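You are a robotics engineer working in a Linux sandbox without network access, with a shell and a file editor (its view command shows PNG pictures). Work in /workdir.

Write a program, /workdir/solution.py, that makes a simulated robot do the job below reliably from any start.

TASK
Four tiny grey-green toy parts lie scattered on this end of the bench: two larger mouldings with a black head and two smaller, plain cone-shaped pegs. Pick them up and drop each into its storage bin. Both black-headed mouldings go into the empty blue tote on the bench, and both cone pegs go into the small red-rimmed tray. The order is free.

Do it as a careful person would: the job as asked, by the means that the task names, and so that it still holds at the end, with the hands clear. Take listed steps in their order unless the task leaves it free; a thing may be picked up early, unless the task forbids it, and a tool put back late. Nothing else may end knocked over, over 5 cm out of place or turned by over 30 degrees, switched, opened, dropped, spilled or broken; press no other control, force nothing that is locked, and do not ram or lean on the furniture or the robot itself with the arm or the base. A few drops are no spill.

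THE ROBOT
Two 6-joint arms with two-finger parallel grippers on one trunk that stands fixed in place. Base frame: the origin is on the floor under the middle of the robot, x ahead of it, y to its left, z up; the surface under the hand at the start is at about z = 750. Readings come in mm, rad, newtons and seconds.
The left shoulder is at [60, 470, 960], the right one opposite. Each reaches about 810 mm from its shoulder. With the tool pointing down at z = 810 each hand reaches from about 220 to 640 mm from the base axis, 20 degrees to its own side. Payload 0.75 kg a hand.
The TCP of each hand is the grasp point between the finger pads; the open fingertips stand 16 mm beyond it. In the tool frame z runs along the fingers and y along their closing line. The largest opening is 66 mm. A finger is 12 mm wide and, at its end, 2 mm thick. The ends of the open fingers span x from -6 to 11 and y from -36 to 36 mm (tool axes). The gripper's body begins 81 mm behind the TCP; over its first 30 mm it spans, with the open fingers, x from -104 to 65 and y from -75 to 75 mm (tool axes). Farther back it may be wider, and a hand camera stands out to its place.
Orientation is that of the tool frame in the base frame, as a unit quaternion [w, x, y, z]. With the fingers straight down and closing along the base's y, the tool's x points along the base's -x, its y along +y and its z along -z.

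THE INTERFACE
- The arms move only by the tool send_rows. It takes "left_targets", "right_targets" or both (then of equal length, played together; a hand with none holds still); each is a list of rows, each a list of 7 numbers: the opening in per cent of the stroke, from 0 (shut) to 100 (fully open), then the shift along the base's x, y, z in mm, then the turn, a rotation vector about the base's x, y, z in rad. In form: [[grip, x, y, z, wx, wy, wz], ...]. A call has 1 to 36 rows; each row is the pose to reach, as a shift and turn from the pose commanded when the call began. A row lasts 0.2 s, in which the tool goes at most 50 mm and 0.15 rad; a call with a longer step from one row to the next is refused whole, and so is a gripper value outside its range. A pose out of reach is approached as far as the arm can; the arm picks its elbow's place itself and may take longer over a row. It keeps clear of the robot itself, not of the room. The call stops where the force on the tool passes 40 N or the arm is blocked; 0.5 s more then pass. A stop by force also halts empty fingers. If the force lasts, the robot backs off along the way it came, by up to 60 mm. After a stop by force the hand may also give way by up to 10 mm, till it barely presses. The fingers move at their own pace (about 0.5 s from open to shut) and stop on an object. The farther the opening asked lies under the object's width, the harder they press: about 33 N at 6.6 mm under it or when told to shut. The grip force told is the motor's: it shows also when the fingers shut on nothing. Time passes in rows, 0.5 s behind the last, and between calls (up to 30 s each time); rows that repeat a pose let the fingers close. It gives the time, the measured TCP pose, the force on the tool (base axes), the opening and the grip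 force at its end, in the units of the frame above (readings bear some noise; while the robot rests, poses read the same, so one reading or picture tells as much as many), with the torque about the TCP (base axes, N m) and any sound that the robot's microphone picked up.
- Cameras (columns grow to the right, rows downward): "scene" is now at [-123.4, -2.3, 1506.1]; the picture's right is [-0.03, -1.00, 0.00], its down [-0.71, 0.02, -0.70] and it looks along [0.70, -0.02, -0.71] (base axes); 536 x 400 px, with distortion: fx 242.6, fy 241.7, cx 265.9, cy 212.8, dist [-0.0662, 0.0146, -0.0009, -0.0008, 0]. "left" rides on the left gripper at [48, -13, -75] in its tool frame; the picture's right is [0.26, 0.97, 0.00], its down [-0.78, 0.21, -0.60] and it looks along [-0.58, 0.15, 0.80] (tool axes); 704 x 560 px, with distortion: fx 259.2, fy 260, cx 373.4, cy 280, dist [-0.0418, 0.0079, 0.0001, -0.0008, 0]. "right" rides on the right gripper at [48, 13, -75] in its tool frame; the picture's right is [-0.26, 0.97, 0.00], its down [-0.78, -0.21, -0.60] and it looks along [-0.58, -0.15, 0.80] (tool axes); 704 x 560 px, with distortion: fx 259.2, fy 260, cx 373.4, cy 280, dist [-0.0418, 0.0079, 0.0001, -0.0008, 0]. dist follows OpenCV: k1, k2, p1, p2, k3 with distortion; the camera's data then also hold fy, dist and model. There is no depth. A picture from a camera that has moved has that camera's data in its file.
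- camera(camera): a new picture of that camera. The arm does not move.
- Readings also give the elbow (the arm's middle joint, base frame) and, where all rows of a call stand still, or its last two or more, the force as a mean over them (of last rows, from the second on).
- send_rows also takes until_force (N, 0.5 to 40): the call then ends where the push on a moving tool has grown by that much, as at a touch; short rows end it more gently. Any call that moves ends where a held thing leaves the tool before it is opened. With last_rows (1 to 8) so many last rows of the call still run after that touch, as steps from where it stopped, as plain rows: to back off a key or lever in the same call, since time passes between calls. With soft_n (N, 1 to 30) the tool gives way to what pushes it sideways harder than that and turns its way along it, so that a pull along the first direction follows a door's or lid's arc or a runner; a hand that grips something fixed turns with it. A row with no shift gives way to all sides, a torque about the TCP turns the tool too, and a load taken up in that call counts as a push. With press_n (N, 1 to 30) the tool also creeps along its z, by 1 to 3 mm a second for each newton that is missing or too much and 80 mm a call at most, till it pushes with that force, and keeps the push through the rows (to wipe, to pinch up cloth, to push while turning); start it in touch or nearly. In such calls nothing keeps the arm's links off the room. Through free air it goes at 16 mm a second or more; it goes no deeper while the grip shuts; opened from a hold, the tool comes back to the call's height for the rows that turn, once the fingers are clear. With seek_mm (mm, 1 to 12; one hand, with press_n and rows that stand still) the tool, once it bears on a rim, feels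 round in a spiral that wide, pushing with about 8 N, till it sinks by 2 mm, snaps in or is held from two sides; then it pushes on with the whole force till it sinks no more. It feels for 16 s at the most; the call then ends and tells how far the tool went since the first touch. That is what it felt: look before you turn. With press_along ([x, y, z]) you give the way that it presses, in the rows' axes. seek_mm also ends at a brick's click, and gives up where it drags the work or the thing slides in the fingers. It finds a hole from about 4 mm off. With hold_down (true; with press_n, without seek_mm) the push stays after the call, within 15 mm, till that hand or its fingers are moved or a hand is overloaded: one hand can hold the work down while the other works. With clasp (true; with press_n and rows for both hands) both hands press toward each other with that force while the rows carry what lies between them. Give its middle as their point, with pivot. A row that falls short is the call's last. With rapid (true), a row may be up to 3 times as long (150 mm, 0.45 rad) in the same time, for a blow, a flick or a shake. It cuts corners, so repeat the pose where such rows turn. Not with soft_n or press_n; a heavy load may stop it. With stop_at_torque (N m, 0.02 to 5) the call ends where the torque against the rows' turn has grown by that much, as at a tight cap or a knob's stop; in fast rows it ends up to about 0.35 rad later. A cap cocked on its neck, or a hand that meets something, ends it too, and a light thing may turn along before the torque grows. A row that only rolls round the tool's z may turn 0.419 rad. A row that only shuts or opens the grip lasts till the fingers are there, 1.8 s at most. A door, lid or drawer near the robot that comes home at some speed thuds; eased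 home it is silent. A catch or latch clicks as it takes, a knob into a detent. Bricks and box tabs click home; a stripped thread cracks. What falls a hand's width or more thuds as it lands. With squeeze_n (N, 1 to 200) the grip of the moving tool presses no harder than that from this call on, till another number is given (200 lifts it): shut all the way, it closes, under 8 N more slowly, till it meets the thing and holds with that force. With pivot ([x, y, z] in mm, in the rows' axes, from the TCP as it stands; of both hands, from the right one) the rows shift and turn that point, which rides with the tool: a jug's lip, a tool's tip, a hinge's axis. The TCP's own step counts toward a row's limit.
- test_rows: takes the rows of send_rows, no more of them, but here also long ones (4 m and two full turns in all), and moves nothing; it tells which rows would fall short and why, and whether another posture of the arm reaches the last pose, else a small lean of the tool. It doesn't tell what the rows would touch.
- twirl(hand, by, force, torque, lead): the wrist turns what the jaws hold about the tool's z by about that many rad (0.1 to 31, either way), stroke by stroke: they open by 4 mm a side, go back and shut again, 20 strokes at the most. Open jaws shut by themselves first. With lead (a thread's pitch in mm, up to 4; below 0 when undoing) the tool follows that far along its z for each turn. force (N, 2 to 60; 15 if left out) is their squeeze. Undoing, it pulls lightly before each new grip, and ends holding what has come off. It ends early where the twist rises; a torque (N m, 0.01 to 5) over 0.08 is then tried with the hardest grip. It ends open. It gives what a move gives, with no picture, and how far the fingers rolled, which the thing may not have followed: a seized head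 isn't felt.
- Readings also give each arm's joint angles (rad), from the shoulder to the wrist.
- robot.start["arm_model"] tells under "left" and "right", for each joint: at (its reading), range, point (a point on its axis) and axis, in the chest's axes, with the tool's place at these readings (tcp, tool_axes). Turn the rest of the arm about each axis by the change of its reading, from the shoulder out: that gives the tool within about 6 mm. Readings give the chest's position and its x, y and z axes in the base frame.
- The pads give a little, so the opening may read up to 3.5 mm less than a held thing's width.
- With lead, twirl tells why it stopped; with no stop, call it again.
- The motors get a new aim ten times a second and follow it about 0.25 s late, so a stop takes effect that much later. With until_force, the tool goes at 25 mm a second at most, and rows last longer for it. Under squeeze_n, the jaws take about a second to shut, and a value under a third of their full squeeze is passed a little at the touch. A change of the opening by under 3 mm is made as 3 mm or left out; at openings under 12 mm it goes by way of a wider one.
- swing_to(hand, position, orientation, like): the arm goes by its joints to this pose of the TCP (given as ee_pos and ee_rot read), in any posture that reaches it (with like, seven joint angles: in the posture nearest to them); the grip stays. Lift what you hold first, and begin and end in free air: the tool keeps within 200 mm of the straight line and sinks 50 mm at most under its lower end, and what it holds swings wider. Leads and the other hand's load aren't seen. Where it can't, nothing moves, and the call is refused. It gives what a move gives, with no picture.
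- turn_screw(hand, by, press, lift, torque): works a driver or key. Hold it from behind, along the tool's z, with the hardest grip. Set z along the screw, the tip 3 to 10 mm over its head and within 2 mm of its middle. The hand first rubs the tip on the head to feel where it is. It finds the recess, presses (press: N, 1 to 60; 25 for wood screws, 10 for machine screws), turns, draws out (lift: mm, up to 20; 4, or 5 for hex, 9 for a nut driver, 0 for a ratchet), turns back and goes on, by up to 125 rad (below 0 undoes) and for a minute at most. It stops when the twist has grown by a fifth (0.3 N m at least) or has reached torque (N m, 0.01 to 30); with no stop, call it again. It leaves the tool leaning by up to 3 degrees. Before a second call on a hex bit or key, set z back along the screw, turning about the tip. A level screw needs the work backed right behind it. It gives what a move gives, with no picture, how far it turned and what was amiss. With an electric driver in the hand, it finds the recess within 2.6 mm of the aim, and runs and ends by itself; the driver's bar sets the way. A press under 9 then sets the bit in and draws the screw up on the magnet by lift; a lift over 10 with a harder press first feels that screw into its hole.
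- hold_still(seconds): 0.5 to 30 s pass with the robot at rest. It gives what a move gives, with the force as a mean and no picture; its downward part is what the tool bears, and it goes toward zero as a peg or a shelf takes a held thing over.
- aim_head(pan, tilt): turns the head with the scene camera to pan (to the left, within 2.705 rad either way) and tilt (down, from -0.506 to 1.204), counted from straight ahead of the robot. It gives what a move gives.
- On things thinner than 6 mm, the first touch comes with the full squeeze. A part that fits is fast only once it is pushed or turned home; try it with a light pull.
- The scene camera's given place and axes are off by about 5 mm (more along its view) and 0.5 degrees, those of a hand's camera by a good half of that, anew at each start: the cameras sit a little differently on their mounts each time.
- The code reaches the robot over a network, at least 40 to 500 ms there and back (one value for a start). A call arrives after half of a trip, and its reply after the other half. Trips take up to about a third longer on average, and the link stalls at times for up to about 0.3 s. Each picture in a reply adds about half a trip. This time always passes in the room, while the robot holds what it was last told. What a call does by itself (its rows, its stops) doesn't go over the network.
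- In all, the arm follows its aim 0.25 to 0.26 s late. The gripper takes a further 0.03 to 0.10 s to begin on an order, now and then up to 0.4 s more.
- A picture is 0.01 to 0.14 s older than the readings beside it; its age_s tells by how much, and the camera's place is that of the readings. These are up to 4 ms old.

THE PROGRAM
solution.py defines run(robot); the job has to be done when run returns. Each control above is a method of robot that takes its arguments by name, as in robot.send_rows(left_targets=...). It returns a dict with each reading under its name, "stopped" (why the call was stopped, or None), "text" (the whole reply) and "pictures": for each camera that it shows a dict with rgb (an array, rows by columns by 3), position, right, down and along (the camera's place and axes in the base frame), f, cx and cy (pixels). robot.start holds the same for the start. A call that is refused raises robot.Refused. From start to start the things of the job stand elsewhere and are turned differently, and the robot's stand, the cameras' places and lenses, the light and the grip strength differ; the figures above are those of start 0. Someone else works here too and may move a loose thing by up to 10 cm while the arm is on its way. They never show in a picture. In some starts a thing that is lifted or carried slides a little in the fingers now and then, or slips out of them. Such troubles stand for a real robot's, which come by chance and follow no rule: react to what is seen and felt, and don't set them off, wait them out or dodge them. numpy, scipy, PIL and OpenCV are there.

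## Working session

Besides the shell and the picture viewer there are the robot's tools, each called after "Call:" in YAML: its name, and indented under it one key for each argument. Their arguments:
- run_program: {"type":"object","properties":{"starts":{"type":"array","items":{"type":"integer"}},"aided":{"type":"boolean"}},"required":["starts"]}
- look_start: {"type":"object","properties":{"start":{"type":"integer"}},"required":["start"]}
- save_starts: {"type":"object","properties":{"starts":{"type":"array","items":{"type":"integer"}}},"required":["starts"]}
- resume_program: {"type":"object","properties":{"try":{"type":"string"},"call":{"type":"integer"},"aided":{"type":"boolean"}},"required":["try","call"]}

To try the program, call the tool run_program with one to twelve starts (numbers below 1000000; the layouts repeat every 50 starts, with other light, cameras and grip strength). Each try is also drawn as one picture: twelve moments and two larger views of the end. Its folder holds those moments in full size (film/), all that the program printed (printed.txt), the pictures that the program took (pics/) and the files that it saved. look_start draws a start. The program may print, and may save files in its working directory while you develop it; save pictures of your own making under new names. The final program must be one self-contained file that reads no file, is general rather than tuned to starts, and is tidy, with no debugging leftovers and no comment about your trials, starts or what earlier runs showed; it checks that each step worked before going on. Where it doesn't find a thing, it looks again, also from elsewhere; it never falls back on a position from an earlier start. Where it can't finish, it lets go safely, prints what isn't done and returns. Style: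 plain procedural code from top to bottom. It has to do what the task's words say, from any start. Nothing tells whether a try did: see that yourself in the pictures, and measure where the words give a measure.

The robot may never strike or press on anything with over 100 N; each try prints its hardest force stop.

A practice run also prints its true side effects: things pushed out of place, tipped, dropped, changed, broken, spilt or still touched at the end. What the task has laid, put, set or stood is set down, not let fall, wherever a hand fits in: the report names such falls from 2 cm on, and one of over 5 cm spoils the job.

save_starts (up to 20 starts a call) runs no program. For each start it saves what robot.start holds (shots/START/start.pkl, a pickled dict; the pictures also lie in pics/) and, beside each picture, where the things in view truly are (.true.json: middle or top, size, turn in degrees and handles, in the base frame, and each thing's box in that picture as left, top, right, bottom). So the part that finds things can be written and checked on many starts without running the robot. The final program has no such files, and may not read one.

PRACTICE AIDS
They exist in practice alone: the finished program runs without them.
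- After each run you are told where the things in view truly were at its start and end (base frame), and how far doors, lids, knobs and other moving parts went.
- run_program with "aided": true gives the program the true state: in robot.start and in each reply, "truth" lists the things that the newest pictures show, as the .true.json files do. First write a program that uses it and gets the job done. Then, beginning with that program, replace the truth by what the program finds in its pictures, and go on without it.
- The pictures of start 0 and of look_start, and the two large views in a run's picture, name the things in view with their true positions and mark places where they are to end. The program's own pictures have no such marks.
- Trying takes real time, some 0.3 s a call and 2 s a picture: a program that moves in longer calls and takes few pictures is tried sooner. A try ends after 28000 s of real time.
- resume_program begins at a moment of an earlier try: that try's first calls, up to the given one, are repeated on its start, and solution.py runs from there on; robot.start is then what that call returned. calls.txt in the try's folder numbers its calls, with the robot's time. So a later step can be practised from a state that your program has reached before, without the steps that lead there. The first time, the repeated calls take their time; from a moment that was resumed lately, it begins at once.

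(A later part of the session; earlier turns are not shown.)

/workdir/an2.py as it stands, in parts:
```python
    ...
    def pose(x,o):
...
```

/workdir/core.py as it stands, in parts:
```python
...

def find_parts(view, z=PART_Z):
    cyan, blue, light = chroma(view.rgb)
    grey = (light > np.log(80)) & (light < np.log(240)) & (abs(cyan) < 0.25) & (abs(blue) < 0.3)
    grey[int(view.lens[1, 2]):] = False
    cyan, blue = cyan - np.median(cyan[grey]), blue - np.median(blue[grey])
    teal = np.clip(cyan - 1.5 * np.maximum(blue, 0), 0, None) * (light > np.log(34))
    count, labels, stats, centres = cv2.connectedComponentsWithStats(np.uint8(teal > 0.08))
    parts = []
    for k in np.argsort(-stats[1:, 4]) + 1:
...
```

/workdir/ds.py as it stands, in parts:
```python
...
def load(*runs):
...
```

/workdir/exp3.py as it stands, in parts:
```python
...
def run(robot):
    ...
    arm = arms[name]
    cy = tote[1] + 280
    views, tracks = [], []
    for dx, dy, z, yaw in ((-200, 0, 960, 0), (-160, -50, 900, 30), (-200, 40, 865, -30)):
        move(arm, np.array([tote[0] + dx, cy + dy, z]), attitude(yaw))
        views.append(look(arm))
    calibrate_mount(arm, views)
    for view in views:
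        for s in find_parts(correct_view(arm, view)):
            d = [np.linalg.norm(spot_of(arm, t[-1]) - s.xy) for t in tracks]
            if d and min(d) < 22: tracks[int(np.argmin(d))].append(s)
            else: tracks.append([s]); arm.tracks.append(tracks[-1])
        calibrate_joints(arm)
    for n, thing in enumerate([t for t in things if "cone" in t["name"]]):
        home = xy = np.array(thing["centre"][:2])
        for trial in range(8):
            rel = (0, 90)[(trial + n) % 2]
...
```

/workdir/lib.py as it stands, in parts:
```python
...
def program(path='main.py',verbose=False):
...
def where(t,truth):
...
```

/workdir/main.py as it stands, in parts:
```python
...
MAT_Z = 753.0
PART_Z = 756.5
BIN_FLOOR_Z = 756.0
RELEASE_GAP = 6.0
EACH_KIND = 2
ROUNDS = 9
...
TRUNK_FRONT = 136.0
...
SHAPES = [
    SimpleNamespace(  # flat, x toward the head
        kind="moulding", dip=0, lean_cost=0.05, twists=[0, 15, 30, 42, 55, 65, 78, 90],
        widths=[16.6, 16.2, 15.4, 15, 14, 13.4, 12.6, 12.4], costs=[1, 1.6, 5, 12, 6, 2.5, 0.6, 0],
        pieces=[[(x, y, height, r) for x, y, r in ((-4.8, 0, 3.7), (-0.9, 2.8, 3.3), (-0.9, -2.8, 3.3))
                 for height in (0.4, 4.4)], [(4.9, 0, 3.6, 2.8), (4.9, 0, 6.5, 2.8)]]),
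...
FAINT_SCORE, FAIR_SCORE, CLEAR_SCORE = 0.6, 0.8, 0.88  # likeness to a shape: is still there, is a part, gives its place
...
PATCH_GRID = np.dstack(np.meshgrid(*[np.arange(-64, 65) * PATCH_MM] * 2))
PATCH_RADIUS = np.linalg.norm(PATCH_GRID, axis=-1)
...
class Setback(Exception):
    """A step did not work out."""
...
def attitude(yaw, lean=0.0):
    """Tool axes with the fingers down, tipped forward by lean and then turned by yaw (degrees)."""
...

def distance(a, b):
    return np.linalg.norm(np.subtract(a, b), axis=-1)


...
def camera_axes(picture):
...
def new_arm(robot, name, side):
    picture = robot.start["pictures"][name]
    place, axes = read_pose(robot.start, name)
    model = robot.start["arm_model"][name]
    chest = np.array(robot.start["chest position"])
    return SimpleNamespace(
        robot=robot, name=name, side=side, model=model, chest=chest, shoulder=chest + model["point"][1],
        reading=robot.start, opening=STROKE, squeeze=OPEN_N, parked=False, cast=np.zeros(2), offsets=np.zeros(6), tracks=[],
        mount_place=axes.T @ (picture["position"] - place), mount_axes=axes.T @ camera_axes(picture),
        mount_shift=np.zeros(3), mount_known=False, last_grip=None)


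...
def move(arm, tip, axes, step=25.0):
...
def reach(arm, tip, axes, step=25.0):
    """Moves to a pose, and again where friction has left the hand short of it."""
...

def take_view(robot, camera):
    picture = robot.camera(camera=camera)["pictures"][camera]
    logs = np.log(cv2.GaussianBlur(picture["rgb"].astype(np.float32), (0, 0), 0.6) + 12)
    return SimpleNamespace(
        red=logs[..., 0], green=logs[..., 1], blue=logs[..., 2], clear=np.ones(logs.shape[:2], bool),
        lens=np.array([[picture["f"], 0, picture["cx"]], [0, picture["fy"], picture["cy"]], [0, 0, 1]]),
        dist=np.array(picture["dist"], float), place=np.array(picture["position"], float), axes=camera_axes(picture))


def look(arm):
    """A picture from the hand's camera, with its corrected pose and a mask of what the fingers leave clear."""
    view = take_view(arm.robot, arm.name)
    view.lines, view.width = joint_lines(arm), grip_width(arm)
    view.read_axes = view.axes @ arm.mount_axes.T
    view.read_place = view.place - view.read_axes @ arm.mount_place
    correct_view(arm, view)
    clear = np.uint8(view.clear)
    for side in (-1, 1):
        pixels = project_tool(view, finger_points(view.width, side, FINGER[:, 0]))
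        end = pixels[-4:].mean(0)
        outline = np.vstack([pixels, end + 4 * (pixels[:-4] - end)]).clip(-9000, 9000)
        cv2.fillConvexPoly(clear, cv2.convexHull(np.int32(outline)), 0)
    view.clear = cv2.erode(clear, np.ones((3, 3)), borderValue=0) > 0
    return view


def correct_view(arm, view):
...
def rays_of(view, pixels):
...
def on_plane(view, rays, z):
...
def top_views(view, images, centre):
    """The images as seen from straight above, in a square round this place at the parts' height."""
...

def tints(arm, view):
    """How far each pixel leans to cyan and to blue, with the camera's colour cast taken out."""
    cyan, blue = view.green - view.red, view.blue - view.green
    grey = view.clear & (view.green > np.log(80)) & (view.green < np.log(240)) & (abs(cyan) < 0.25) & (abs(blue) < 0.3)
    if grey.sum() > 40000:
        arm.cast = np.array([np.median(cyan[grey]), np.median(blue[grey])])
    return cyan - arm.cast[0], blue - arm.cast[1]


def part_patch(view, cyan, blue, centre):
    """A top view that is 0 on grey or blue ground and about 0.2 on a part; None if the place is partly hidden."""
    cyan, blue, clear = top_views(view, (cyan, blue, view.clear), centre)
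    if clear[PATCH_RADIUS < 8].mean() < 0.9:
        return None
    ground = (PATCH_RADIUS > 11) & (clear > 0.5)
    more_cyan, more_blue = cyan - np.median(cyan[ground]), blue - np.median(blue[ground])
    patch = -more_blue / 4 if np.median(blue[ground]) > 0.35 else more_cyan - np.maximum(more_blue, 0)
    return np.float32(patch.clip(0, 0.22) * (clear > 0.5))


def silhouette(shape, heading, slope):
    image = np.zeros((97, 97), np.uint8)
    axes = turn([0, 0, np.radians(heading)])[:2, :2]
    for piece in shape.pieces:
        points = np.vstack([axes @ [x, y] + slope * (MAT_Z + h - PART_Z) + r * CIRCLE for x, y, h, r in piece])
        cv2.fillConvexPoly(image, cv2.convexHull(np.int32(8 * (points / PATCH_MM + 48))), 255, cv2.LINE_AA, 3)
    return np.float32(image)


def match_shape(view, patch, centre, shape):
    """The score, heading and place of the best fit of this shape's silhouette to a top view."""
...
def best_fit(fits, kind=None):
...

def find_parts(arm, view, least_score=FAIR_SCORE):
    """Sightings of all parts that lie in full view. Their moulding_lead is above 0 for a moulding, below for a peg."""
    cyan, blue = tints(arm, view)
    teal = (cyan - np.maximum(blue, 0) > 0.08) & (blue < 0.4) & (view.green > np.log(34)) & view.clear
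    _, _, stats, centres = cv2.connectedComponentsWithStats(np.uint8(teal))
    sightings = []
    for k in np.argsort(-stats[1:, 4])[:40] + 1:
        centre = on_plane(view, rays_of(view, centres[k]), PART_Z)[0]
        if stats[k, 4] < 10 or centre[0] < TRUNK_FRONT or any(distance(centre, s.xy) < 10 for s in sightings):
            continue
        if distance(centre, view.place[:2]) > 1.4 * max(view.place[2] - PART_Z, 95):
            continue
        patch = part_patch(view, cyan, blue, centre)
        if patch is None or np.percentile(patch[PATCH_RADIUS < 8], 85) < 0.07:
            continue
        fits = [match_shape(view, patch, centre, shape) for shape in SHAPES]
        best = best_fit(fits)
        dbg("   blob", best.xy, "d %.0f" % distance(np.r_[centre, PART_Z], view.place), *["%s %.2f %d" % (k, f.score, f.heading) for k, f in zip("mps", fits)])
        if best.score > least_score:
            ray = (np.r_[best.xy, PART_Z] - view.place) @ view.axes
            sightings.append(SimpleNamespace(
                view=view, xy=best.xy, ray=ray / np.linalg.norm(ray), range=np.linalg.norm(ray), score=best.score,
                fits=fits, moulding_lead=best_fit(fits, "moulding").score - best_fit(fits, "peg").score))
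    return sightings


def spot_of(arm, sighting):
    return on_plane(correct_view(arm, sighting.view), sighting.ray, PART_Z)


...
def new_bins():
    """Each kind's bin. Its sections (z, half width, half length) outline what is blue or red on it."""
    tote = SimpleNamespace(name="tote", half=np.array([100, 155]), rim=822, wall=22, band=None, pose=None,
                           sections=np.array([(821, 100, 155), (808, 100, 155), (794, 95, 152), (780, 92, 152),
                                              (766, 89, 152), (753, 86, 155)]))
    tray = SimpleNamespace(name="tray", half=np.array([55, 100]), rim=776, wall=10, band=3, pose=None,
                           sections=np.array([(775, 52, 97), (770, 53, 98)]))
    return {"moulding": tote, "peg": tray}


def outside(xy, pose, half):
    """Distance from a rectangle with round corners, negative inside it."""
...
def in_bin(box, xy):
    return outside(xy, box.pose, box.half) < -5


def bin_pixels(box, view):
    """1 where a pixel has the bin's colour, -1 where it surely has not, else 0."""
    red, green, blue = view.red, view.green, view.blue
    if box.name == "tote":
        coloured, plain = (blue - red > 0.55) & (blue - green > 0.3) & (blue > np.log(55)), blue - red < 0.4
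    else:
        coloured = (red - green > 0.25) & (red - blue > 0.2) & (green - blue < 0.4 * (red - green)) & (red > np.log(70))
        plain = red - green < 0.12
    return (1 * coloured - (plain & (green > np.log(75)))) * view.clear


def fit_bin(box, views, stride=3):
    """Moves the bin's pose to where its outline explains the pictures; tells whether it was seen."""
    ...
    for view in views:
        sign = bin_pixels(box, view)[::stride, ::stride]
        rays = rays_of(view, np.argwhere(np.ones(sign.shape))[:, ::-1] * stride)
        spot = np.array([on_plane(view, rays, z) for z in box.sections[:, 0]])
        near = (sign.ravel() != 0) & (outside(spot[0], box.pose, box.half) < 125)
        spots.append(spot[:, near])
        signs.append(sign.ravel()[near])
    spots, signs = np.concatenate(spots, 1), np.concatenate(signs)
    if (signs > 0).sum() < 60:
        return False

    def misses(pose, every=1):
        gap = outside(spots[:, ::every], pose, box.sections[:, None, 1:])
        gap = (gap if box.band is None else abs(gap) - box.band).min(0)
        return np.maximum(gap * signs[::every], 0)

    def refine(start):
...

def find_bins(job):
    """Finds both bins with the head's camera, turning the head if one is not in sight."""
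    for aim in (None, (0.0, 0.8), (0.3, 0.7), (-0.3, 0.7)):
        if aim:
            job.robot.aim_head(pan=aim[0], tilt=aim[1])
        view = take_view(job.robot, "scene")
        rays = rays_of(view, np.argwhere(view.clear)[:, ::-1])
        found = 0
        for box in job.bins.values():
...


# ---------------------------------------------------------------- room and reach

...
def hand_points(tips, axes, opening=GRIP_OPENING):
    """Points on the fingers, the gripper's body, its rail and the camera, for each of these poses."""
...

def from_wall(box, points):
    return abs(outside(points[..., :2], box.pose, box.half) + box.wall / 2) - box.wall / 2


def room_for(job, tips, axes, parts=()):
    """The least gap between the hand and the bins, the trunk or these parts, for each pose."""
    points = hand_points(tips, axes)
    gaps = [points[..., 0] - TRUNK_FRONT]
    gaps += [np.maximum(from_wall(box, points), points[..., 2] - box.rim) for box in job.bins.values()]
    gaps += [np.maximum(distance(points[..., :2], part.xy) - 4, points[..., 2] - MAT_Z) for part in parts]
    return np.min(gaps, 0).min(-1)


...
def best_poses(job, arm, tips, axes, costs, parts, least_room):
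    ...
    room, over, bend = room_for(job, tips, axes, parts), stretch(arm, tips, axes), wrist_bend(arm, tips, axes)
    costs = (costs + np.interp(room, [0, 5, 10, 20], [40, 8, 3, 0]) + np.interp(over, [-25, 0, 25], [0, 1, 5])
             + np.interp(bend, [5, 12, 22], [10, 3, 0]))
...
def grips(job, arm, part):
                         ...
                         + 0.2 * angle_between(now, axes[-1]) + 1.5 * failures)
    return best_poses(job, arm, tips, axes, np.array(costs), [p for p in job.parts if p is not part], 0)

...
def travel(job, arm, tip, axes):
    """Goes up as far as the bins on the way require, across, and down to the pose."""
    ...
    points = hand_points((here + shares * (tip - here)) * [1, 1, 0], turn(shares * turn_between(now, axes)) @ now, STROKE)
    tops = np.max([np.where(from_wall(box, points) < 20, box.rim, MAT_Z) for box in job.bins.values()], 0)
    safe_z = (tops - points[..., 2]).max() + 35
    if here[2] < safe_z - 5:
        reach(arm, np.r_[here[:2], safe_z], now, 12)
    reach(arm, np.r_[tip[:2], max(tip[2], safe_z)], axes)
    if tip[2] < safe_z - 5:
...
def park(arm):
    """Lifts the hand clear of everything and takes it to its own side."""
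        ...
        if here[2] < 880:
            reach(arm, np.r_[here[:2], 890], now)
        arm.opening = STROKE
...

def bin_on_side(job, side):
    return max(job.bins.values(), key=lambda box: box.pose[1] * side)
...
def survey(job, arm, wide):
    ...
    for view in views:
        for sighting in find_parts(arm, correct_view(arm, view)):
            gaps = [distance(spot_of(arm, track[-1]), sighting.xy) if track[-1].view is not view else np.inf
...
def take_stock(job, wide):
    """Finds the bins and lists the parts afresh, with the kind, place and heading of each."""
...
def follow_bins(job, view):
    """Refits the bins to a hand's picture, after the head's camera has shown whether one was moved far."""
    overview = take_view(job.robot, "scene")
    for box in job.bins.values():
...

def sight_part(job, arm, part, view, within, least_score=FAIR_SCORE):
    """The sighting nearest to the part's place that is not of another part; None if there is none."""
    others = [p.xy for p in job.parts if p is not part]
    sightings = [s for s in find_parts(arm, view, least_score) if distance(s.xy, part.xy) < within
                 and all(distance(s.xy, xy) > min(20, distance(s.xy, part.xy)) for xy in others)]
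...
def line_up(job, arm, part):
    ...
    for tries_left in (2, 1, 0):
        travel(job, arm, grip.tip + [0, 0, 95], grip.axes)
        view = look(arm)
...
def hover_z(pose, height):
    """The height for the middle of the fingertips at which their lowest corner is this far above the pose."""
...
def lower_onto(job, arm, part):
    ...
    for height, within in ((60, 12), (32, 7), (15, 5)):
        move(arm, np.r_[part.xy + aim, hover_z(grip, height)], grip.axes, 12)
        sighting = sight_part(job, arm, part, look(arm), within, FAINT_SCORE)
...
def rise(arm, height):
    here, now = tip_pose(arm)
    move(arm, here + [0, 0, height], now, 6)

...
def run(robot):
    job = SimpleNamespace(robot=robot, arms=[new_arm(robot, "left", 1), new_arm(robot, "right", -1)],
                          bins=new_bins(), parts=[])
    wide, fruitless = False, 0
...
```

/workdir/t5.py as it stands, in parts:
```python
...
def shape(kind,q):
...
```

```bash
cd /workdir && python3 - <<'E'
s=open('main.py').read()
def rep(a,b,n=1):
    global s
    assert s.count(a)==n,(s.count(a),a); s=s.replace(a,b)
a=s.index("def take_view("); b=s.index("def look(arm)")
s=s[:a]+'''def take_view(camera):
    """A picture as logarithms of its colours, freed of the cast that the grey bench last showed in this camera."""
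    picture = camera.robot.camera(camera=camera.name)["pictures"][camera.name]
    red, green, blue = cv2.split(np.log(cv2.GaussianBlur(picture["rgb"].astype(np.float32), (0, 0), 0.6) + 12))
    grey = (green > np.log(80)) & (green < np.log(240)) & (abs(red - green) < 0.25) & (abs(blue - green) < 0.3)
    if grey.sum() > 40000:
        camera.cast = np.median((red - green)[grey]), np.median((blue - green)[grey])
    return SimpleNamespace(
        red=red - camera.cast[0], green=green, blue=blue - camera.cast[1], clear=np.ones(green.shape, bool),
        lens=np.array([[picture["f"], 0, picture["cx"]], [0, picture["fy"], picture["cy"]], [0, 0, 1]]),
        dist=np.array(picture["dist"], float), place=np.array(picture["position"], float), axes=camera_axes(picture))


'''+s[b:]
rep("take_view(arm.robot, arm.name)","take_view(arm)")
rep('''overview = take_view(job.robot, "scene")''',"overview = take_view(job.head)")
rep("cast=np.zeros(2)","cast=(0, 0)")
a=s.index("def tints("); b=s.index("def part_patch(")
s=s[:a]+s[b:]
rep("    cyan, blue = tints(arm, view)\n","    cyan, blue = view.green - view.red, view.blue - view.green\n")
rep("def find_parts(arm, view,","def find_parts(view,")
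rep("find_parts(arm, correct_view(arm, view))","find_parts(correct_view(arm, view))")
rep("find_parts(arm, view, least_score)","find_parts(view, least_score)")
rep("def sight_part(job, arm, part,","def sight_part(job, part,")
rep("sight_part(job, arm, part,","sight_part(job, part,",4)
rep('''(red - green > 0.25) & (red - blue > 0.2) & (green - blue < 0.4 * (red - green)) & (red > np.log(70))
        plain = red - green < 0.12''','''(red - green > 0.18) & (red - blue > 0.12) & (green - blue < 0.4 * (red - green)) & (red > np.log(60))
        plain = red - green < 0.08''')
rep("    if (signs > 0).sum() < 60:","    if (signs > 0).sum() < 50:")
a=s.index("def find_bins("); b=s.index("# ---------------------------------------------------------------- room and reach")
s=s[:a]+'''def find_bin(box, view):
    """Fits the bin afresh, starting from the middle of all that has its colour on the bench."""
    spots = on_plane(view, rays_of(view, np.argwhere(view.clear | True)[:, ::-1]), box.rim - 10)
    spots = spots[(bin_pixels(box, view).ravel() > 0) & (abs(spots - [530, 50]) < [230, 420]).all(1)]
    if not len(spots):
        return False
    box.pose = np.r_[np.median(spots, 0), 0]
    return fit_bin(box, [view], 1)


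'''.replace('''    spots = on_plane(view, rays_of(view, np.argwhere(view.clear | True)[:, ::-1]), box.rim - 10)
    spots = spots[(bin_pixels(box, view).ravel() > 0) & (abs(spots - [530, 50]) < [230, 420]).all(1)]
    if not len(spots):
        return False
    box.pose = np.r_[np.median(spots, 0), 0]
''','''    spots = on_plane(view, rays_of(view, np.argwhere(np.ones(view.clear.shape))[:, ::-1]), box.rim - 10)
    coloured = (bin_pixels(box, view).ravel() > 0) & (abs(spots - BINS_AREA[0]) < BINS_AREA[1]).all(1)
    if not coloured.any():
        return False
    box.pose = np.r_[np.median(spots[coloured], 0), 0]
''')+s[b:]
rep("RELEASE_GAP = 6.0\n","BINS_AREA = (530, 50), (230, 420)  # middle and half size of the stretch of bench that is searched for the bins\nRELEASE_GAP = 6.0\n")
rep('''def bin_on_side(''','''def overviews(job):
    """Pictures of the bench from the head, turned this way and that, and then from each raised hand."""
    yield take_view(job.head)
    for pan, tilt in ((0.3, 0.7), (-0.3, 0.7), (0.0, 0.8)):
        job.robot.aim_head(pan=pan, tilt=tilt)
        yield take_view(job.head)
    for arm in job.arms:
        reach(arm, np.array([500, 60 + 170 * arm.side, 1000]), attitude(0, 35))
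        view = look(arm)
        park(arm)
        yield view


def find_bins(job):
    missing = job.bins.values()
    for view in overviews(job):
        missing = [box for box in missing if not find_bin(box, view)]
        if not missing:
            return
    raise Setback(f"the {missing[0].name} is not in sight")


def bin_on_side(''')
rep('''                          bins=new_bins(), parts=[])''','''                          head=SimpleNamespace(robot=robot, name="scene", cast=(0, 0)), bins=new_bins(), parts=[])''')
open('main.py','w').write(s)
E
cat > t15.py <<'E'
# bins from the start pictures
from lib import *
import json,glob,os,sys,time
M,G=program(); np.set_printoptions(precision=1,suppress=True,linewidth=200)
class R:
    def __init__(s,start): s.start=start
    def camera(s,camera): return s.start
E=[]
for st in sorted(map(int,os.listdir('shots'))):
    start=pickle.load(open('shots/%d/start.pkl'%st,'rb')); v=M.take_view(SimpleNamespace(robot=R(start),name='scene',cast=(0,0)))
    T=json.load(open(glob.glob('shots/%d/pics/*scene.true.json'%st)[0]))['things']; e=[]
    for b in M.new_bins().values():
        t=[t for t in T if b.name in t['name']][0]; ok=M.find_bin(b,v)
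        d=np.r_[b.pose[:2]-t['centre'][:2],b.pose[2]*57.3] if ok else np.full(3,np.nan); e+=list(d)
        if not ok or abs(d[:2]).max()>20 or abs(d[2])>4: print(st,b.name,ok,d)
    E.append(e)
print(np.nanpercentile(E,[0,10,50,90,100],axis=0))
E
python3 t15.py
```

```text
2 tray True [25.  11.1 -0.3]
65 tote True [-20.5   6.8  -0.2]
[[-20.5 -14.1  -1.  -17.6 -16.4  -0.5]
 [-12.6  -5.9  -0.2  -7.8  -7.5  -0.3]
 [ -2.2   3.1   0.2   1.7   0.2  -0.1]
 [  6.3   8.7   0.6   9.7   9.7   0. ]
 [ 18.3  16.7   1.   25.   17.8   0.3]]
```

```bash
cd /workdir && python3 - <<'E'
s=open('exp11.py').read()
s=s.replace('bins=new_bins(), parts=[])\n    take_stock(job, False)','''bins=new_bins(), parts=[], head=SimpleNamespace(robot=robot, name="scene", cast=(0, 0)))
    real = find_bin
    globals()["find_bin"] = lambda box, view: view.red.shape[1] > 600 and real(box, view)
    take_stock(job, False)
    globals()["find_bin"] = real''').replace("sight_part(job, arm, part","sight_part(job, part")
open('exp11.py','w').write(s)
E
cat main.py exp11.py rec2.py > solution.py; python3 -m pyflakes main.py 2>&1 | grep -v dbg | head
```

```text
python3.13: No module named pyflakes
```

Call:
run_program:
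  starts: [113,76]
  aided: true

```text
start 113: the program ran to its end; ended at 1287 s after 826 calls; force stops 0; side effects: none; picture: runs/023_start113/film.png
truly, at the start (base frame, mm): black-headed moulding middle [402.0, 85.0, 757.0], turned 34.0 degrees; empty blue tote middle [576.0, -79.0, 786.0], turned -90.0 degrees; black-headed moulding middle [427.0, -112.0, 757.0], turned -122.0 degrees; cone peg middle [373.0, 180.0, 755.0], turned -90.0 degrees; small red tray middle [551.0, 212.0, 763.0], turned -90.0 degrees; cone peg middle [358.0, 254.0, 755.0], turned -20.0 degrees; red stop button of the right fume booth middle [508.0, 548.0, 985.0], slid to -0.0 (shut 0.0, open 4.0)
truly, at the end (base frame, mm): black-headed moulding middle [325.0, -71.0, 756.0], turned -7.0 degrees; empty blue tote middle [576.0, -79.0, 786.0], turned -90.0 degrees; black-headed moulding middle [473.0, -123.0, 759.0], turned -153.0 degrees; small red tray middle [551.0, 212.0, 763.0], turned -90.0 degrees; fan speed knob of the right fume booth middle [505.0, 548.0, 820.0], turned to 0.0 degrees (shut 0.0, open 120.0)
truly, parts that move: red stop button of the right fume booth slides from 0 (shut) to 4 (open) mm: -0 at the start, -0 to -0 on the way, -0 at the end; green start button of the right fume booth slides from 0 (shut) to 4 (open) mm: -0 at the start, -0 to -0 on the way, -0 at the end; fan speed knob of the right fume booth turns from 0 (shut) to 120 (open) degrees: 0 at the start, 0 to 0 on the way, 0 at the end

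start 76: the program ran to its end; ended at 601 s after 409 calls; force stops 0; side effects: none; picture: runs/023_start76/film.png
truly, at the start (base frame, mm): black-headed moulding middle [413.0, -69.0, 757.0], turned 119.0 degrees; empty blue tote middle [576.0, -79.0, 786.0], turned -90.0 degrees; black-headed moulding middle [327.0, -77.0, 757.0], turned 118.0 degrees; cone peg middle [373.0, 180.0, 755.0], turned -90.0 degrees; small red tray middle [551.0, 213.0, 763.0], turned -90.0 degrees; cone peg middle [358.0, 254.0, 755.0], turned -20.0 degrees; red stop button of the right fume booth middle [508.0, 548.0, 985.0], slid to -0.0 (shut 0.0, open 4.0); green start button of the right fume booth middle [508.0, 554.0, 898.0], slid to -0.0 (shut 0.0, open 4.0); fan speed knob of the right fume booth middle [505.0, 548.0, 820.0], turned to 0.0 degrees (shut 0.0, open 120.0)
truly, at the end (base frame, mm): empty blue tote middle [576.0, -79.0, 786.0], turned -90.0 degrees; small red tray middle [551.0, 213.0, 763.0], turned -90.0 degrees; fan speed knob of the right fume booth middle [505.0, 548.0, 820.0], turned to 0.0 degrees (shut 0.0, open 120.0)
truly, parts that move: red stop button of the right fume booth slides from 0 (shut) to 4 (open) mm: -0 at the start, -0 to -0 on the way, -0 at the end; green start button of the right fume booth slides from 0 (shut) to 4 (open) mm: -0 at the start, -0 to -0 on the way, -0 at the end; fan speed knob of the right fume booth turns from 0 (shut) to 120 (open) degrees: 0 at the start, 0 to 0 on the way, 0 at the end
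```

```bash
cd /workdir; head -8 runs/023_start113/trace.txt | cut -c1-120; python3 brief.py runs/023_* | cut -c1-250; cat > dr.py <<'E'
import pickle,sys,numpy as np,re
for run in sys.argv[1:]:
    L=pickle.load(open(run+'/log.pkl','rb'))
    for i,(n,k,r) in enumerate(L):
        if n=='hold_still':
            p=np.array(r['right_ee_pos']); 
            for j in range(i,min(i+6,len(L))):
                if L[j][0]=='camera': break
            ts=[t for t in L[j][2].get('truth',[]) if 'mould' in t['name']]
            print(run[-3:],i,np.round(p),[(t['centre'],t['tilt']) for t in ts if np.linalg.norm(np.subtract(t['centre'][:2],p[:2]))<200][:2])
E
python3 dr.py runs/023_*
```

```text
 12    bin tote [542.3 -54.3  -4.2] from [595.9  19.    0. ] wrong 0.00 n 24186
 12    bin tray [548.8 229.6  -3.2] from [573. 302.   0.] wrong 0.00 n 2327
 20 mount left [-0.6 -0.  -1.2] [-0.1  0.2  0.1 -0.2]
 20    blob [405.5 -88.2] d 443 m 0.98 235 p 0.91 95 s 0.88 115
 20    blob [392.8  98. ] d 337 m 0.99 30 p 0.90 15 s 0.82 125
 20    blob [369.9 191.3] d 308 m 0.93 5 p 1.00 355 s 0.92 90
 20    blob [358.1 265.3] d 307 m 0.93 80 p 0.99 70 s 0.92 175
 20    blob [397.6  94.6] d 244 m 0.99 30 p 0.88 20 s 0.76 125
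== runs/023_start113
PART31 p(380,177)-0.08 p(365,252)-0.07 m(432,-123)0.11 m(412,74)0.12
31 m R | (435,-124) y-35 l22 bT(0.94) 0.3,0.6 z756.4 shut 17.0/16.5 r16.7 !!dropped from 78
66 m R | (369,-101) y-40 l-0 bT(0.98) 0.1,-0.3 z754.9 shut 12.4/12.4 r12.4 !!dropped from 39
98 m R | (391,-74) y-30 l-0 bT(0.98) -0.9,5.9 z755.5 | (387,-83) y-15 l-0 | (387,-82) y-15 l-0 bT(0.98) -0.9,0.8 z755.3 shut 12.4/12.6 r12.4 !!dropped from 85
168 m R | (359,-57) y75 l-0 bT(0.97) -1.8,-1.1 z755.5 shut 12.4/12.5 r12.4 !!dropped from 82
205 m R | (380,-74) y70 l-0 bT(0.97) -0.2,-0.2 z755.3 shut 12.7/12.5 r12.7 !!dropped from 73
237 m R | (377,-91) y-35 l-0 bT(0.91) -0.5,-0.2 z754.6 shut 24.3/13.1 e21.6 e13.0 r13.0 !!dropped from 79
273 m R !!FAIL the right hand has no clear way there
PART299 p(380,178)-0.09 p(365,252)-0.08 m(483,-129)0.00 m(411,76)0.11
299 m R | (417,79) y30 l36 bT(0.95) 0.2,0.2 z757.5 shut 12.7/12.4 r12.7 !!dropped from 79
335 m R | (366,-86) y45 l-0 bT(0.97) -1.6,-0.5 z754.1 shut 12.4/12.4 r12.4 !!dropped from 51
368 m R | (388,-65) y110 l-0 bT(0.94) -0.1,-1.0 z753.9 shut 12.4/12.5 r12.4 !!dropped from 66
402 m R | (383,-84) y95 l-0 bT(0.96) 1.4,-0.5 z753.6 shut 12.4/12.4 r12.4 !!dropped from 46
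434 m R | (400,-57) y0 l-0 | (401,-58) y-55 l-0 | (400,-59) y-60 l-0 bT(0.90) -0.1,-0.8 z753.6 shut 12.4/12.4 r12.4 !!dropped from 96
476 m R | (400,-90) y-55 l-0 bT(0.99) 0.7,1.1 z753.2 shut 12.4/12.4 r12.4 !!dropped from 66
512 m R | (368,-101) y65 l-0 bT(0.97) 0.9,-0.1 z753.5 shut 12.4/12.4 r12.4 !!dropped from 86
546 m R | (396,-83) y45 l-0 bT(0.96) -0.8,0.3 z753.6 shut 12.4/12.4 r12.4 !!dropped from 79
579 m R | (362,-86) y35 l-0 bT(0.94) -2.9,2.3 z753.8 shut 14.6/15.2 e12.7 r12.7 !!dropped from 90
616 m R | (380,-90) y35 l-0 bT(0.90) 1.5,-1.2 z753.6 shut 12.7/13.7 r12.7 !!dropped from 74
651 m R | (436,-30) y15 l15 bT(0.96) 0.3,-0.3 z754.6 shut 17.0/16.6 r17.0 !!dropped from 49
690 m R | (353,-108) y105 l-0 bT(0.95) -1.8,-2.1 z754.0 shut 12.4/12.5 r12.4 !!dropped from 60
725 m R | (386,-84) y35 l-0 bT(0.97) 0.1,1.5 z755.8 shut 12.4/12.5 r12.4 !!dropped from 47
758 m R | (377,-98) y-35 l-0 bT(0.97) -0.5,1.0 z755.6 shut 12.4/12.4 r12.4 !!dropped from 39
793 m R | (372,-79) y-10 l-0 bT(0.98) 0.2,0.6 z756.0 shut 12.7/12.5 r12.7 !!dropped from 56
== runs/023_start76
PART32 p(374,180)-0.09 p(359,254)-0.08 m(422,-66)0.10 m(335,-77)0.11
32 m R | (334,-73) y-60 l-0 bT(0.97) 0.1,1.3 z758.1 shut 12.6/12.4 r12.6 !!dropped from 52
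67 m R | (371,-80) y35 l-0 bT(0.98) -0.5,-0.6 z756.7 shut 12.5/12.4 r12.6 !!dropped from 98
100 m R | (391,-87) y50 l-0 bT(0.98) -2.4,0.1 z756.8 shut 17.0/16.3 r17.0 !!FAIL stopped in row 13 (right hand): the held thing left the tool; the
PART156 p(374,181)-0.10 p(359,254)-0.09 m(424,-64)0.10 m(371,-77)0.12
156 m R | (374,-74) y100 l-0 bT(0.94) -1.3,-0.8 z757.6 shut 12.6/12.4 r12.6 !!dropped from 60
188 m R | (396,-78) y65 l-0 bT(0.95) 0.7,0.1 z757.6 shut 12.6/12.5 r12.6 !!dropped from 76
218 m R | (390,-82) y5 l-0 bT(0.97) 0.6,-0.3 z757.6 shut 16.6/16.2 r16.6 !!dropped from 65
253 m R | (390,-97) y45 l-0 bT(0.97) -0.3,-0.4 z757.4 shut 12.6/12.5 r12.6 !!dropped from 53
285 m R | (366,-78) y5 l-0 bT(0.97) 0.0,1.6 z757.5 shut 12.6/12.5 r12.6 !!dropped from 86
317 m R | (379,-84) y20 l-0 bT(0.98) 0.2,0.4 z757.1 shut 12.6/12.4 r12.6 !!dropped from 88
351 m R | (388,-80) y-5 l-0 bT(0.97) -0.1,-0.1 z756.9 shut 12.5/12.5 r12.5 !!dropped from 61 !!FAIL lost
PART409 p(374,181)-0.10 p(359,254)-0.09
113 63 [366. -93. 856.] [([402.0, 85.0, 757.0], 0), ([362.0, -91.0, 757.0], 0)]
113 95 [367. -81. 814.] [([402.0, 85.0, 757.0], 0), ([383.0, -65.0, 757.0], 0)]
113 165 [372. -72. 862.] [([402.0, 85.0, 757.0], 0), ([351.0, -51.0, 757.0], 0)]
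113 202 [369. -78. 858.] [([402.0, 85.0, 757.0], 0), ([373.0, -67.0, 757.0], 0)]
113 234 [369. -86. 850.] [([402.0, 85.0, 757.0], 0), ([372.0, -84.0, 756.0], 167)]
113 270 [378. -82. 854.] [([402.0, 85.0, 757.0], 0), ([473.0, -123.0, 759.0], 90)]
113 332 [364. -78. 861.] [([359.0, -79.0, 757.0], 0), ([473.0, -123.0, 759.0], 90)]
113 365 [372. -86. 829.] [([383.0, -57.0, 757.0], 0), ([473.0, -123.0, 759.0], 90)]
113 399 [380. -79. 845.] [([378.0, -75.0, 757.0], 0), ([473.0, -123.0, 759.0], 90)]
113 431 [366. -69. 823.] [([395.0, -51.0, 756.0], 167), ([473.0, -123.0, 759.0], 90)]
113 473 [380. -89. 876.] [([394.0, -80.0, 757.0], 0), ([473.0, -123.0, 759.0], 90)]
113 509 [360. -91. 847.] [([362.0, -93.0, 757.0], 0), ([473.0, -123.0, 759.0], 90)]
113 543 [381. -94. 861.] [([390.0, -74.0, 757.0], 0), ([473.0, -123.0, 759.0], 90)]
113 576 [370. -74. 859.] [([358.0, -76.0, 756.0], 166), ([473.0, -123.0, 759.0], 90)]
113 613 [364. -85. 867.] [([372.0, -81.0, 756.0], 166), ([473.0, -123.0, 759.0], 90)]
113 648 [362. -85. 854.] [([428.0, -20.0, 757.0], 0), ([473.0, -123.0, 759.0], 90)]
113 687 [365. -72. 832.] [([349.0, -100.0, 757.0], 0), ([473.0, -123.0, 759.0], 90)]
113 722 [360. -89. 839.] [([380.0, -76.0, 757.0], 0), ([473.0, -123.0, 759.0], 90)]
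113 755 [363. -93. 823.] [([368.0, -90.0, 757.0], 0), ([473.0, -123.0, 759.0], 90)]
113 790 [361. -77. 813.] [([363.0, -71.0, 757.0], 0), ([473.0, -123.0, 759.0], 90)]
113 823 [367. -89. 831.] [([325.0, -71.0, 756.0], 167), ([473.0, -123.0, 759.0], 90)]
t76 64 [363. -93. 820.] [([413.0, -69.0, 757.0], 0), ([360.0, -82.0, 757.0], 0)]
t76 97 [385. -86. 864.] [([413.0, -69.0, 757.0], 0), ([380.0, -90.0, 757.0], 0)]
t76 185 [373. -95. 834.] [([413.0, -69.0, 757.0], 0), ([384.0, -84.0, 757.0], 0)]
t76 215 [ 373. -100.  852.] [([413.0, -69.0, 757.0], 0), ([379.0, -86.0, 757.0], 0)]
t76 250 [ 386. -103.  837.] [([413.0, -69.0, 757.0], 0), ([378.0, -102.0, 757.0], 0)]
t76 282 [371. -91. 825.] [([413.0, -69.0, 757.0], 0), ([355.0, -82.0, 757.0], 0)]
t76 314 [377. -93. 858.] [([413.0, -69.0, 757.0], 0), ([368.0, -88.0, 757.0], 0)]
t76 348 [379. -90. 858.] [([413.0, -69.0, 757.0], 0), ([377.0, -85.0, 757.0], 0)]
t76 380 [384. -88. 834.] [([413.0, -69.0, 757.0], 0), ([407.0, -81.0, 757.0], 0)]
```

```bash
cd /workdir && awk '$1>=381' runs/023_start76/trace.txt | grep blob | awk '{print}' | grep -v " 1[78][0-9]\.\| 25[0-9]\." | cut -c1-90; awk '$1>=271 && $1<=299' runs/023_start113/trace.txt | grep "blob" | grep " -12\|-13" | cut -c1-90; python3 - <<'E'
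import pickle,cv2,numpy as np
T=[]
for run,a,b,pt in (('runs/023_start76',381,409,[418,-73,757]),('runs/023_start113',271,299,[481,-129,757])):
    L=pickle.load(open(run+'/log.pkl','rb')); row=[]
    for i in range(a,b+1):
        if L[i][0]=='camera' and 'right' in L[i][2]['pictures']:
            p=L[i][2]['pictures']['right']; A=np.array([p['right'],p['down'],p['along']]); loc=A@(np.array(pt)-p['position'])
            c=np.clip(loc[:2]/loc[2]*p['f']+[p['cx'],p['cy']],50,[650,510]).astype(int); im=cv2.imdecode(p['rgb'],1)[c[1]-50:c[1]+50,c[0]-50:c[0]+50,::-1]
            im=cv2.resize(im,(300,300),interpolation=cv2.INTER_CUBIC); cv2.putText(im,str(i),(3,16),0,0.6,(0,255,255),2); row.append(im)
    T.append(np.hstack(row[:5]))
cv2.imwrite('v.png',np.vstack(T))
E
python3 - <<'E'
import json,glob,numpy as np,itertools
D=[]
for st in range(40):
    T=json.load(open(glob.glob('/workdir/shots/%d/pics/*scene.true.json'%st)[0]))['things']
    P=[t['centre'][:2] for t in T if 'peg' in t['name'] or 'mould' in t['name']]; tote=[t for t in T if 'tote' in t['name']][0]['centre']
    D.append([min(np.linalg.norm(np.subtract(a,b)) for a,b in itertools.combinations(P,2)),min(np.hypot(max(tote[0]-100-p[0],0),max(p[1]-tote[1]-155,0)) for p in P)])
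print(np.sort(D,0)[:8].round().T)
E
```

```text
383    blob [419.9 -75.4] d 231 m 0.68 60 p 0.57 270 s 0.49 125
397    blob [410.  -70.5] d 411 m 0.76 225 p 0.67 55 s 0.64 130
409    blob [420.  -73.5] d 303 m 0.73 65 p 0.62 270 s 0.53 160
409    blob [377.9 190.6] d 388 m 0.88 320 p 0.98 355 s 0.90 95
409    blob [420.9 -74.8] d 243 m 0.70 55 p 0.60 270 s 0.48 125
409    blob [419.9 -73.1] d 222 m 0.71 70 p 0.61 65 s 0.52 150
273    blob [ 486.5 -131.4] d 264 m 0.93 210 p 0.95 5 s 0.90 130
286    blob [ 479.7 -129.1] d 464 m 0.97 120 p 0.92 115 s 0.90 115
299    blob [ 483.  -131.7] d 338 m 0.95 210 p 0.95 5 s 0.91 130
299    blob [ 484.7 -128.9] d 257 m 0.89 220 p 0.92 20 s 0.93 125
299    blob [ 482.9 -131.6] d 275 m 0.96 200 p 0.91 135 s 0.86 140
299    blob [ 482.2 -131.5] d 272 m 0.85 225 p 0.89 240 s 0.89 120
[[48. 53. 57. 61. 64. 69. 72. 76.]
 [27. 29. 31. 31. 32. 34. 34. 34.]]
```

View /workdir/v.png

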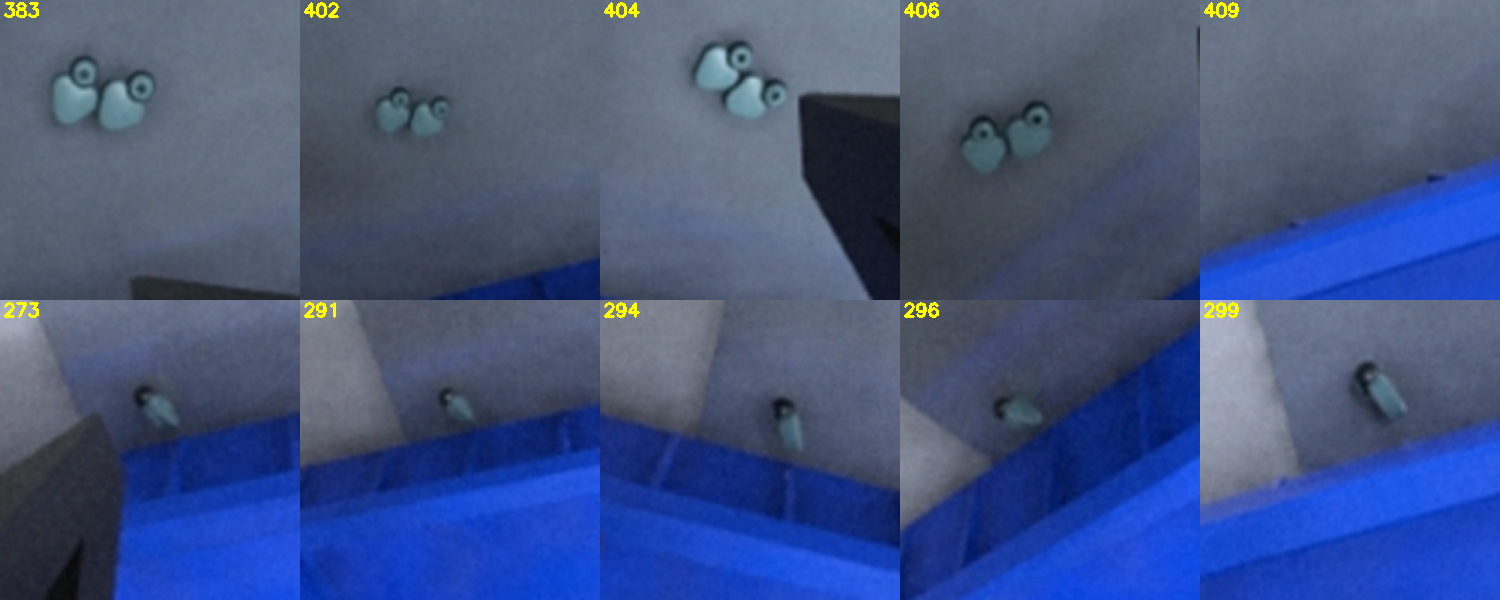

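```bash
cd /workdir && cp main.py main_v13.py && python3 - <<'E'
s=open('main.py').read()
def rep(a,b,n=1):
    global s
    assert s.count(a)==n,(s.count(a),a); s=s.replace(a,b)
a=s.index("def part_patch("); b=s.index("def silhouette(")
s=s[:a]+'''def part_patch(view, centre):
    """A top view that is 0 on grey or blue ground and about 0.2 on a part; None if the place is partly hidden."""
    cyan, blue, clear = top_views(view, (view.green - view.red, view.blue - view.green, view.clear), centre)
    if clear[PATCH_RADIUS < 8].mean() < 0.9:
        return None
    ground = (PATCH_RADIUS > 11) & (clear > 0.5)
    more_cyan, more_blue = cyan - np.median(cyan[ground]), blue - np.median(blue[ground])
    patch = -more_blue / 4 if np.median(blue[ground]) > 0.35 else more_cyan - np.maximum(more_blue, 0)
    return np.float32(patch.clip(0, 0.22) * (clear > 0.5))


'''+s[b:]
a=s.index("def find_parts("); b=s.index("def spot_of(")
s=s[:a]+'''def sighting_at(view, centre, neighbour=None):
    """How well each shape fits what lies at this place; a neighbour's side of the picture is left out.

    The moulding_lead is above 0 for a moulding and below for a peg.
    """
    patch = part_patch(view, centre)
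    if patch is None or np.percentile(patch[PATCH_RADIUS < 8], 85) < 0.07:
        return SimpleNamespace(score=0)
    if neighbour is not None:
        patch[distance(centre + PATCH_GRID, neighbour) < PATCH_RADIUS] = 0
    fits = [match_shape(view, patch, centre, shape) for shape in SHAPES]
    best = best_fit(fits)
    dbg("   blob", best.xy, "d %.0f" % distance(np.r_[centre, PART_Z], view.place), *["%s %.2f %d" % (k, f.score, f.heading) for k, f in zip("mps", fits)], "" if neighbour is None else "half")
    ray = (np.r_[best.xy, PART_Z] - view.place) @ view.axes
    return SimpleNamespace(
        view=view, xy=best.xy, ray=ray / np.linalg.norm(ray), range=np.linalg.norm(ray), score=best.score,
        fits=fits, moulding_lead=best_fit(fits, "moulding").score - best_fit(fits, "peg").score)


def pair_at(view, spots):
    """Sightings of two parts that lie side by side on these spots, or none."""
    spread = spots - spots.mean(0)
    side = spread @ np.linalg.svd(spread, full_matrices=False)[2][0] > 0
    one, other = spots[side].mean(0), spots[~side].mean(0)
    pair = [sighting_at(view, one, other), sighting_at(view, other, one)]
    return pair if min(s.score for s in pair) > CLEAR_SCORE and distance(pair[0].xy, pair[1].xy) > 9 else []


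def find_parts(view, least_score=FAIR_SCORE):
    """Sightings of all parts that lie in full view."""
    cyan, blue = view.green - view.red, view.blue - view.green
    teal = (cyan - np.maximum(blue, 0) > 0.08) & (blue < 0.4) & (view.green > np.log(34)) & view.clear
    _, _, stats, centres = cv2.connectedComponentsWithStats(np.uint8(teal))
    sightings = []
    for k in np.argsort(-stats[1:, 4])[:40] + 1:
        centre = on_plane(view, rays_of(view, centres[k]), PART_Z)[0]
        if stats[k, 4] < 10 or centre[0] < TRUNK_FRONT or any(distance(centre, s.xy) < 10 for s in sightings):
            continue
        if distance(centre, view.place[:2]) > 1.4 * max(view.place[2] - PART_Z, 95):
            continue
        found = [sighting_at(view, centre)]
        if 0.5 < found[0].score < CLEAR_SCORE:
            spots = on_plane(view, rays_of(view, np.argwhere(teal)[:, ::-1]), PART_Z)
            found = pair_at(view, spots[distance(spots, centre) < 26]) or found
        sightings += [s for s in found if s.score > least_score and all(distance(s.xy, t.xy) > 5 for t in sightings)]
    return sightings


'''+s[b:]
rep('''    """Each kind's bin. Its sections (z, half width, half length) outline what is blue or red on it."""
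    tote = SimpleNamespace(name="tote", half=np.array([100, 155]), rim=822, wall=22, band=None, pose=None,''',
'''    """Each kind's bin. Its foot lies back under its rim; its sections (z, half sizes) outline what is blue or red."""
    tote = SimpleNamespace(name="tote", half=np.array([100, 155]), rim=822, wall=22, undercut=14, band=None, pose=None,''')
rep("wall=10, band=3","wall=10, undercut=6, band=3")
rep("box.half) < -5","box.half) < -box.undercut - 1")
rep('''def from_wall(box, points):
    return abs(outside(points[..., :2], box.pose, box.half) + box.wall / 2) - box.wall / 2
''','''def from_wall(box, xy, z):
    """The level distance from the bin's wall at this height."""
    from_rim = outside(xy, box.pose, box.half)
    return np.maximum(from_rim + np.interp(z, [MAT_Z, box.rim - 14], [box.undercut, 0]), -from_rim - box.wall)
''')
rep('''    points = hand_points(tips, axes)
    gaps = [points[..., 0] - TRUNK_FRONT]
    gaps += [np.maximum(from_wall(box, points), points[..., 2] - box.rim) for box in job.bins.values()]
    gaps += [np.maximum(distance(points[..., :2], part.xy) - 4, points[..., 2] - MAT_Z) for part in parts]
''','''    points = hand_points(tips, axes)
    xy, z = points[..., :2], points[..., 2]
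    gaps = [xy[..., 0] - TRUNK_FRONT]
    gaps += [np.maximum(from_wall(box, xy, z), z - box.rim) for box in job.bins.values()]
    gaps += [np.maximum(distance(xy, part.xy) - 4, z - MAT_Z) for part in parts]
''')
rep('''    tops = np.max([np.where(from_wall(box, points) < 20, box.rim, MAT_Z) for box in job.bins.values()], 0)
    safe_z = (tops - points[..., 2]).max() + 35
    if here[2] < safe_z - 5:
        reach(arm, np.r_[here[:2], safe_z], now, 12)
''','''    tops = [np.where(from_wall(box, points[..., :2], box.rim) < 20, box.rim, MAT_Z) for box in job.bins.values()]
    safe_z = (np.max(tops, 0) - points[..., 2]).max() + 35
    if here[2] < safe_z - 5:
        reach(arm, drawn_back(here, now, safe_z - here[2]), now, 12)
''')
rep("            reach(arm, np.r_[here[:2], 890], now)","            reach(arm, drawn_back(here, now, 890 - here[2]), now)")
rep('''def distance(a, b):''','''def drawn_back(tip, axes, height):
    """Where the fingertips are once the hand has risen by this height along its own length."""
    return tip + axes[:, 2] * height / axes[2, 2]


def distance(a, b):''')
rep("travel(job, arm, grip.tip + [0, 0, 95], grip.axes)","travel(job, arm, drawn_back(grip.tip, grip.axes, 95), grip.axes)")
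rep("move(arm, np.r_[part.xy + aim, hover_z(grip, height)], grip.axes, 12)","move(arm, drawn_back(np.r_[part.xy + aim, hover_z(grip, 9)], grip.axes, height - 9), grip.axes, 12)")
rep("    move(arm, here + [0, 0, height], now, 6)","    move(arm, drawn_back(here, now, height), now, 6)")
rep("[p for p in job.parts if p is not part], 0)","[p for p in job.parts if p is not part], -3)")
rep("np.interp(room, [0, 5, 10, 20], [40, 8, 3, 0])","np.interp(room, [-3, 5, 10, 20], [60, 8, 3, 0])")
open('main.py','w').write(s)
E
cat > t16.py <<'E'
# replay find_parts on logged hand pictures: where are pairs reported?
from lib import *
import sys,time
M,G=program(); np.set_printoptions(precision=0,suppress=True,linewidth=200)
orig=G['pair_at']; log=[]
def spy(v,sp):
    r=orig(v,sp); log.append(r); return r
G['pair_at']=spy
for run in sys.argv[1:]:
    L=pickle.load(open(run+'/log.pkl','rb')); cur={}
    class R:
        start=L[0][2]
        def camera(s,camera): return cur['r']
    arms={n:M.new_arm(R(),n,s) for n,s in (('left',1),('right',-1))}; n=0; tried=0
    for i,(nm,k,r) in enumerate(L[1:],1):
        if 'left_ee_pos' in r:
            for a in arms.values(): a.reading=r
        if nm=='camera' and k['camera']!='scene':
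            for p in r['pictures'].values(): p['rgb']=cv2.imdecode(p['rgb'],1)
            cur['r']=r; del log[:]; S=M.find_parts(M.look(arms[k['camera']])); n+=1; tried+=len(log)
            for p in log:
                if p: print(run[-8:],i,'PAIR',[(s.xy,round(s.score,2),round(s.moulding_lead,2)) for s in p])
    print(run,n,'views',tried,'splits tried')
E
python3 t16.py runs/023_start76 runs/019_start88 runs/019_start69 & python3 t16.py runs/023_start113 runs/019_start61 runs/019_start73; wait
```

```text
runs/023_start113 151 views 17 splits tried
runs/019_start61 44 views 3 splits tried
runs/019_start73 44 views 4 splits tried
_start76 383 PAIR [(array([398., -89.]), 0.92, 0.14), (array([403., -77.]), 0.93, 0.13)]
_start76 389 PAIR [(array([396., -78.]), 0.95, 0.04), (array([402., -66.]), 0.97, 0.05)]
_start76 402 PAIR [(array([397., -90.]), 0.94, 0.09), (array([402., -78.]), 0.96, 0.1)]
_start76 404 PAIR [(array([402., -78.]), 0.93, 0.15), (array([397., -90.]), 0.91, 0.15)]
_start76 406 PAIR [(array([403., -85.]), 0.97, 0.12), (array([408., -73.]), 0.97, 0.1)]
runs/023_start76 84 views 7 splits tried
_start88 505 PAIR [(array([ 551., -149.]), 0.91, 0.03), (array([ 539., -137.]), 0.99, 0.11)]
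_start88 564 PAIR [(array([ 543., -147.]), 0.9, 0.05), (array([ 531., -136.]), 0.96, 0.02)]
runs/019_start88 120 views 28 splits tried
runs/019_start69 64 views 6 splits tried
```

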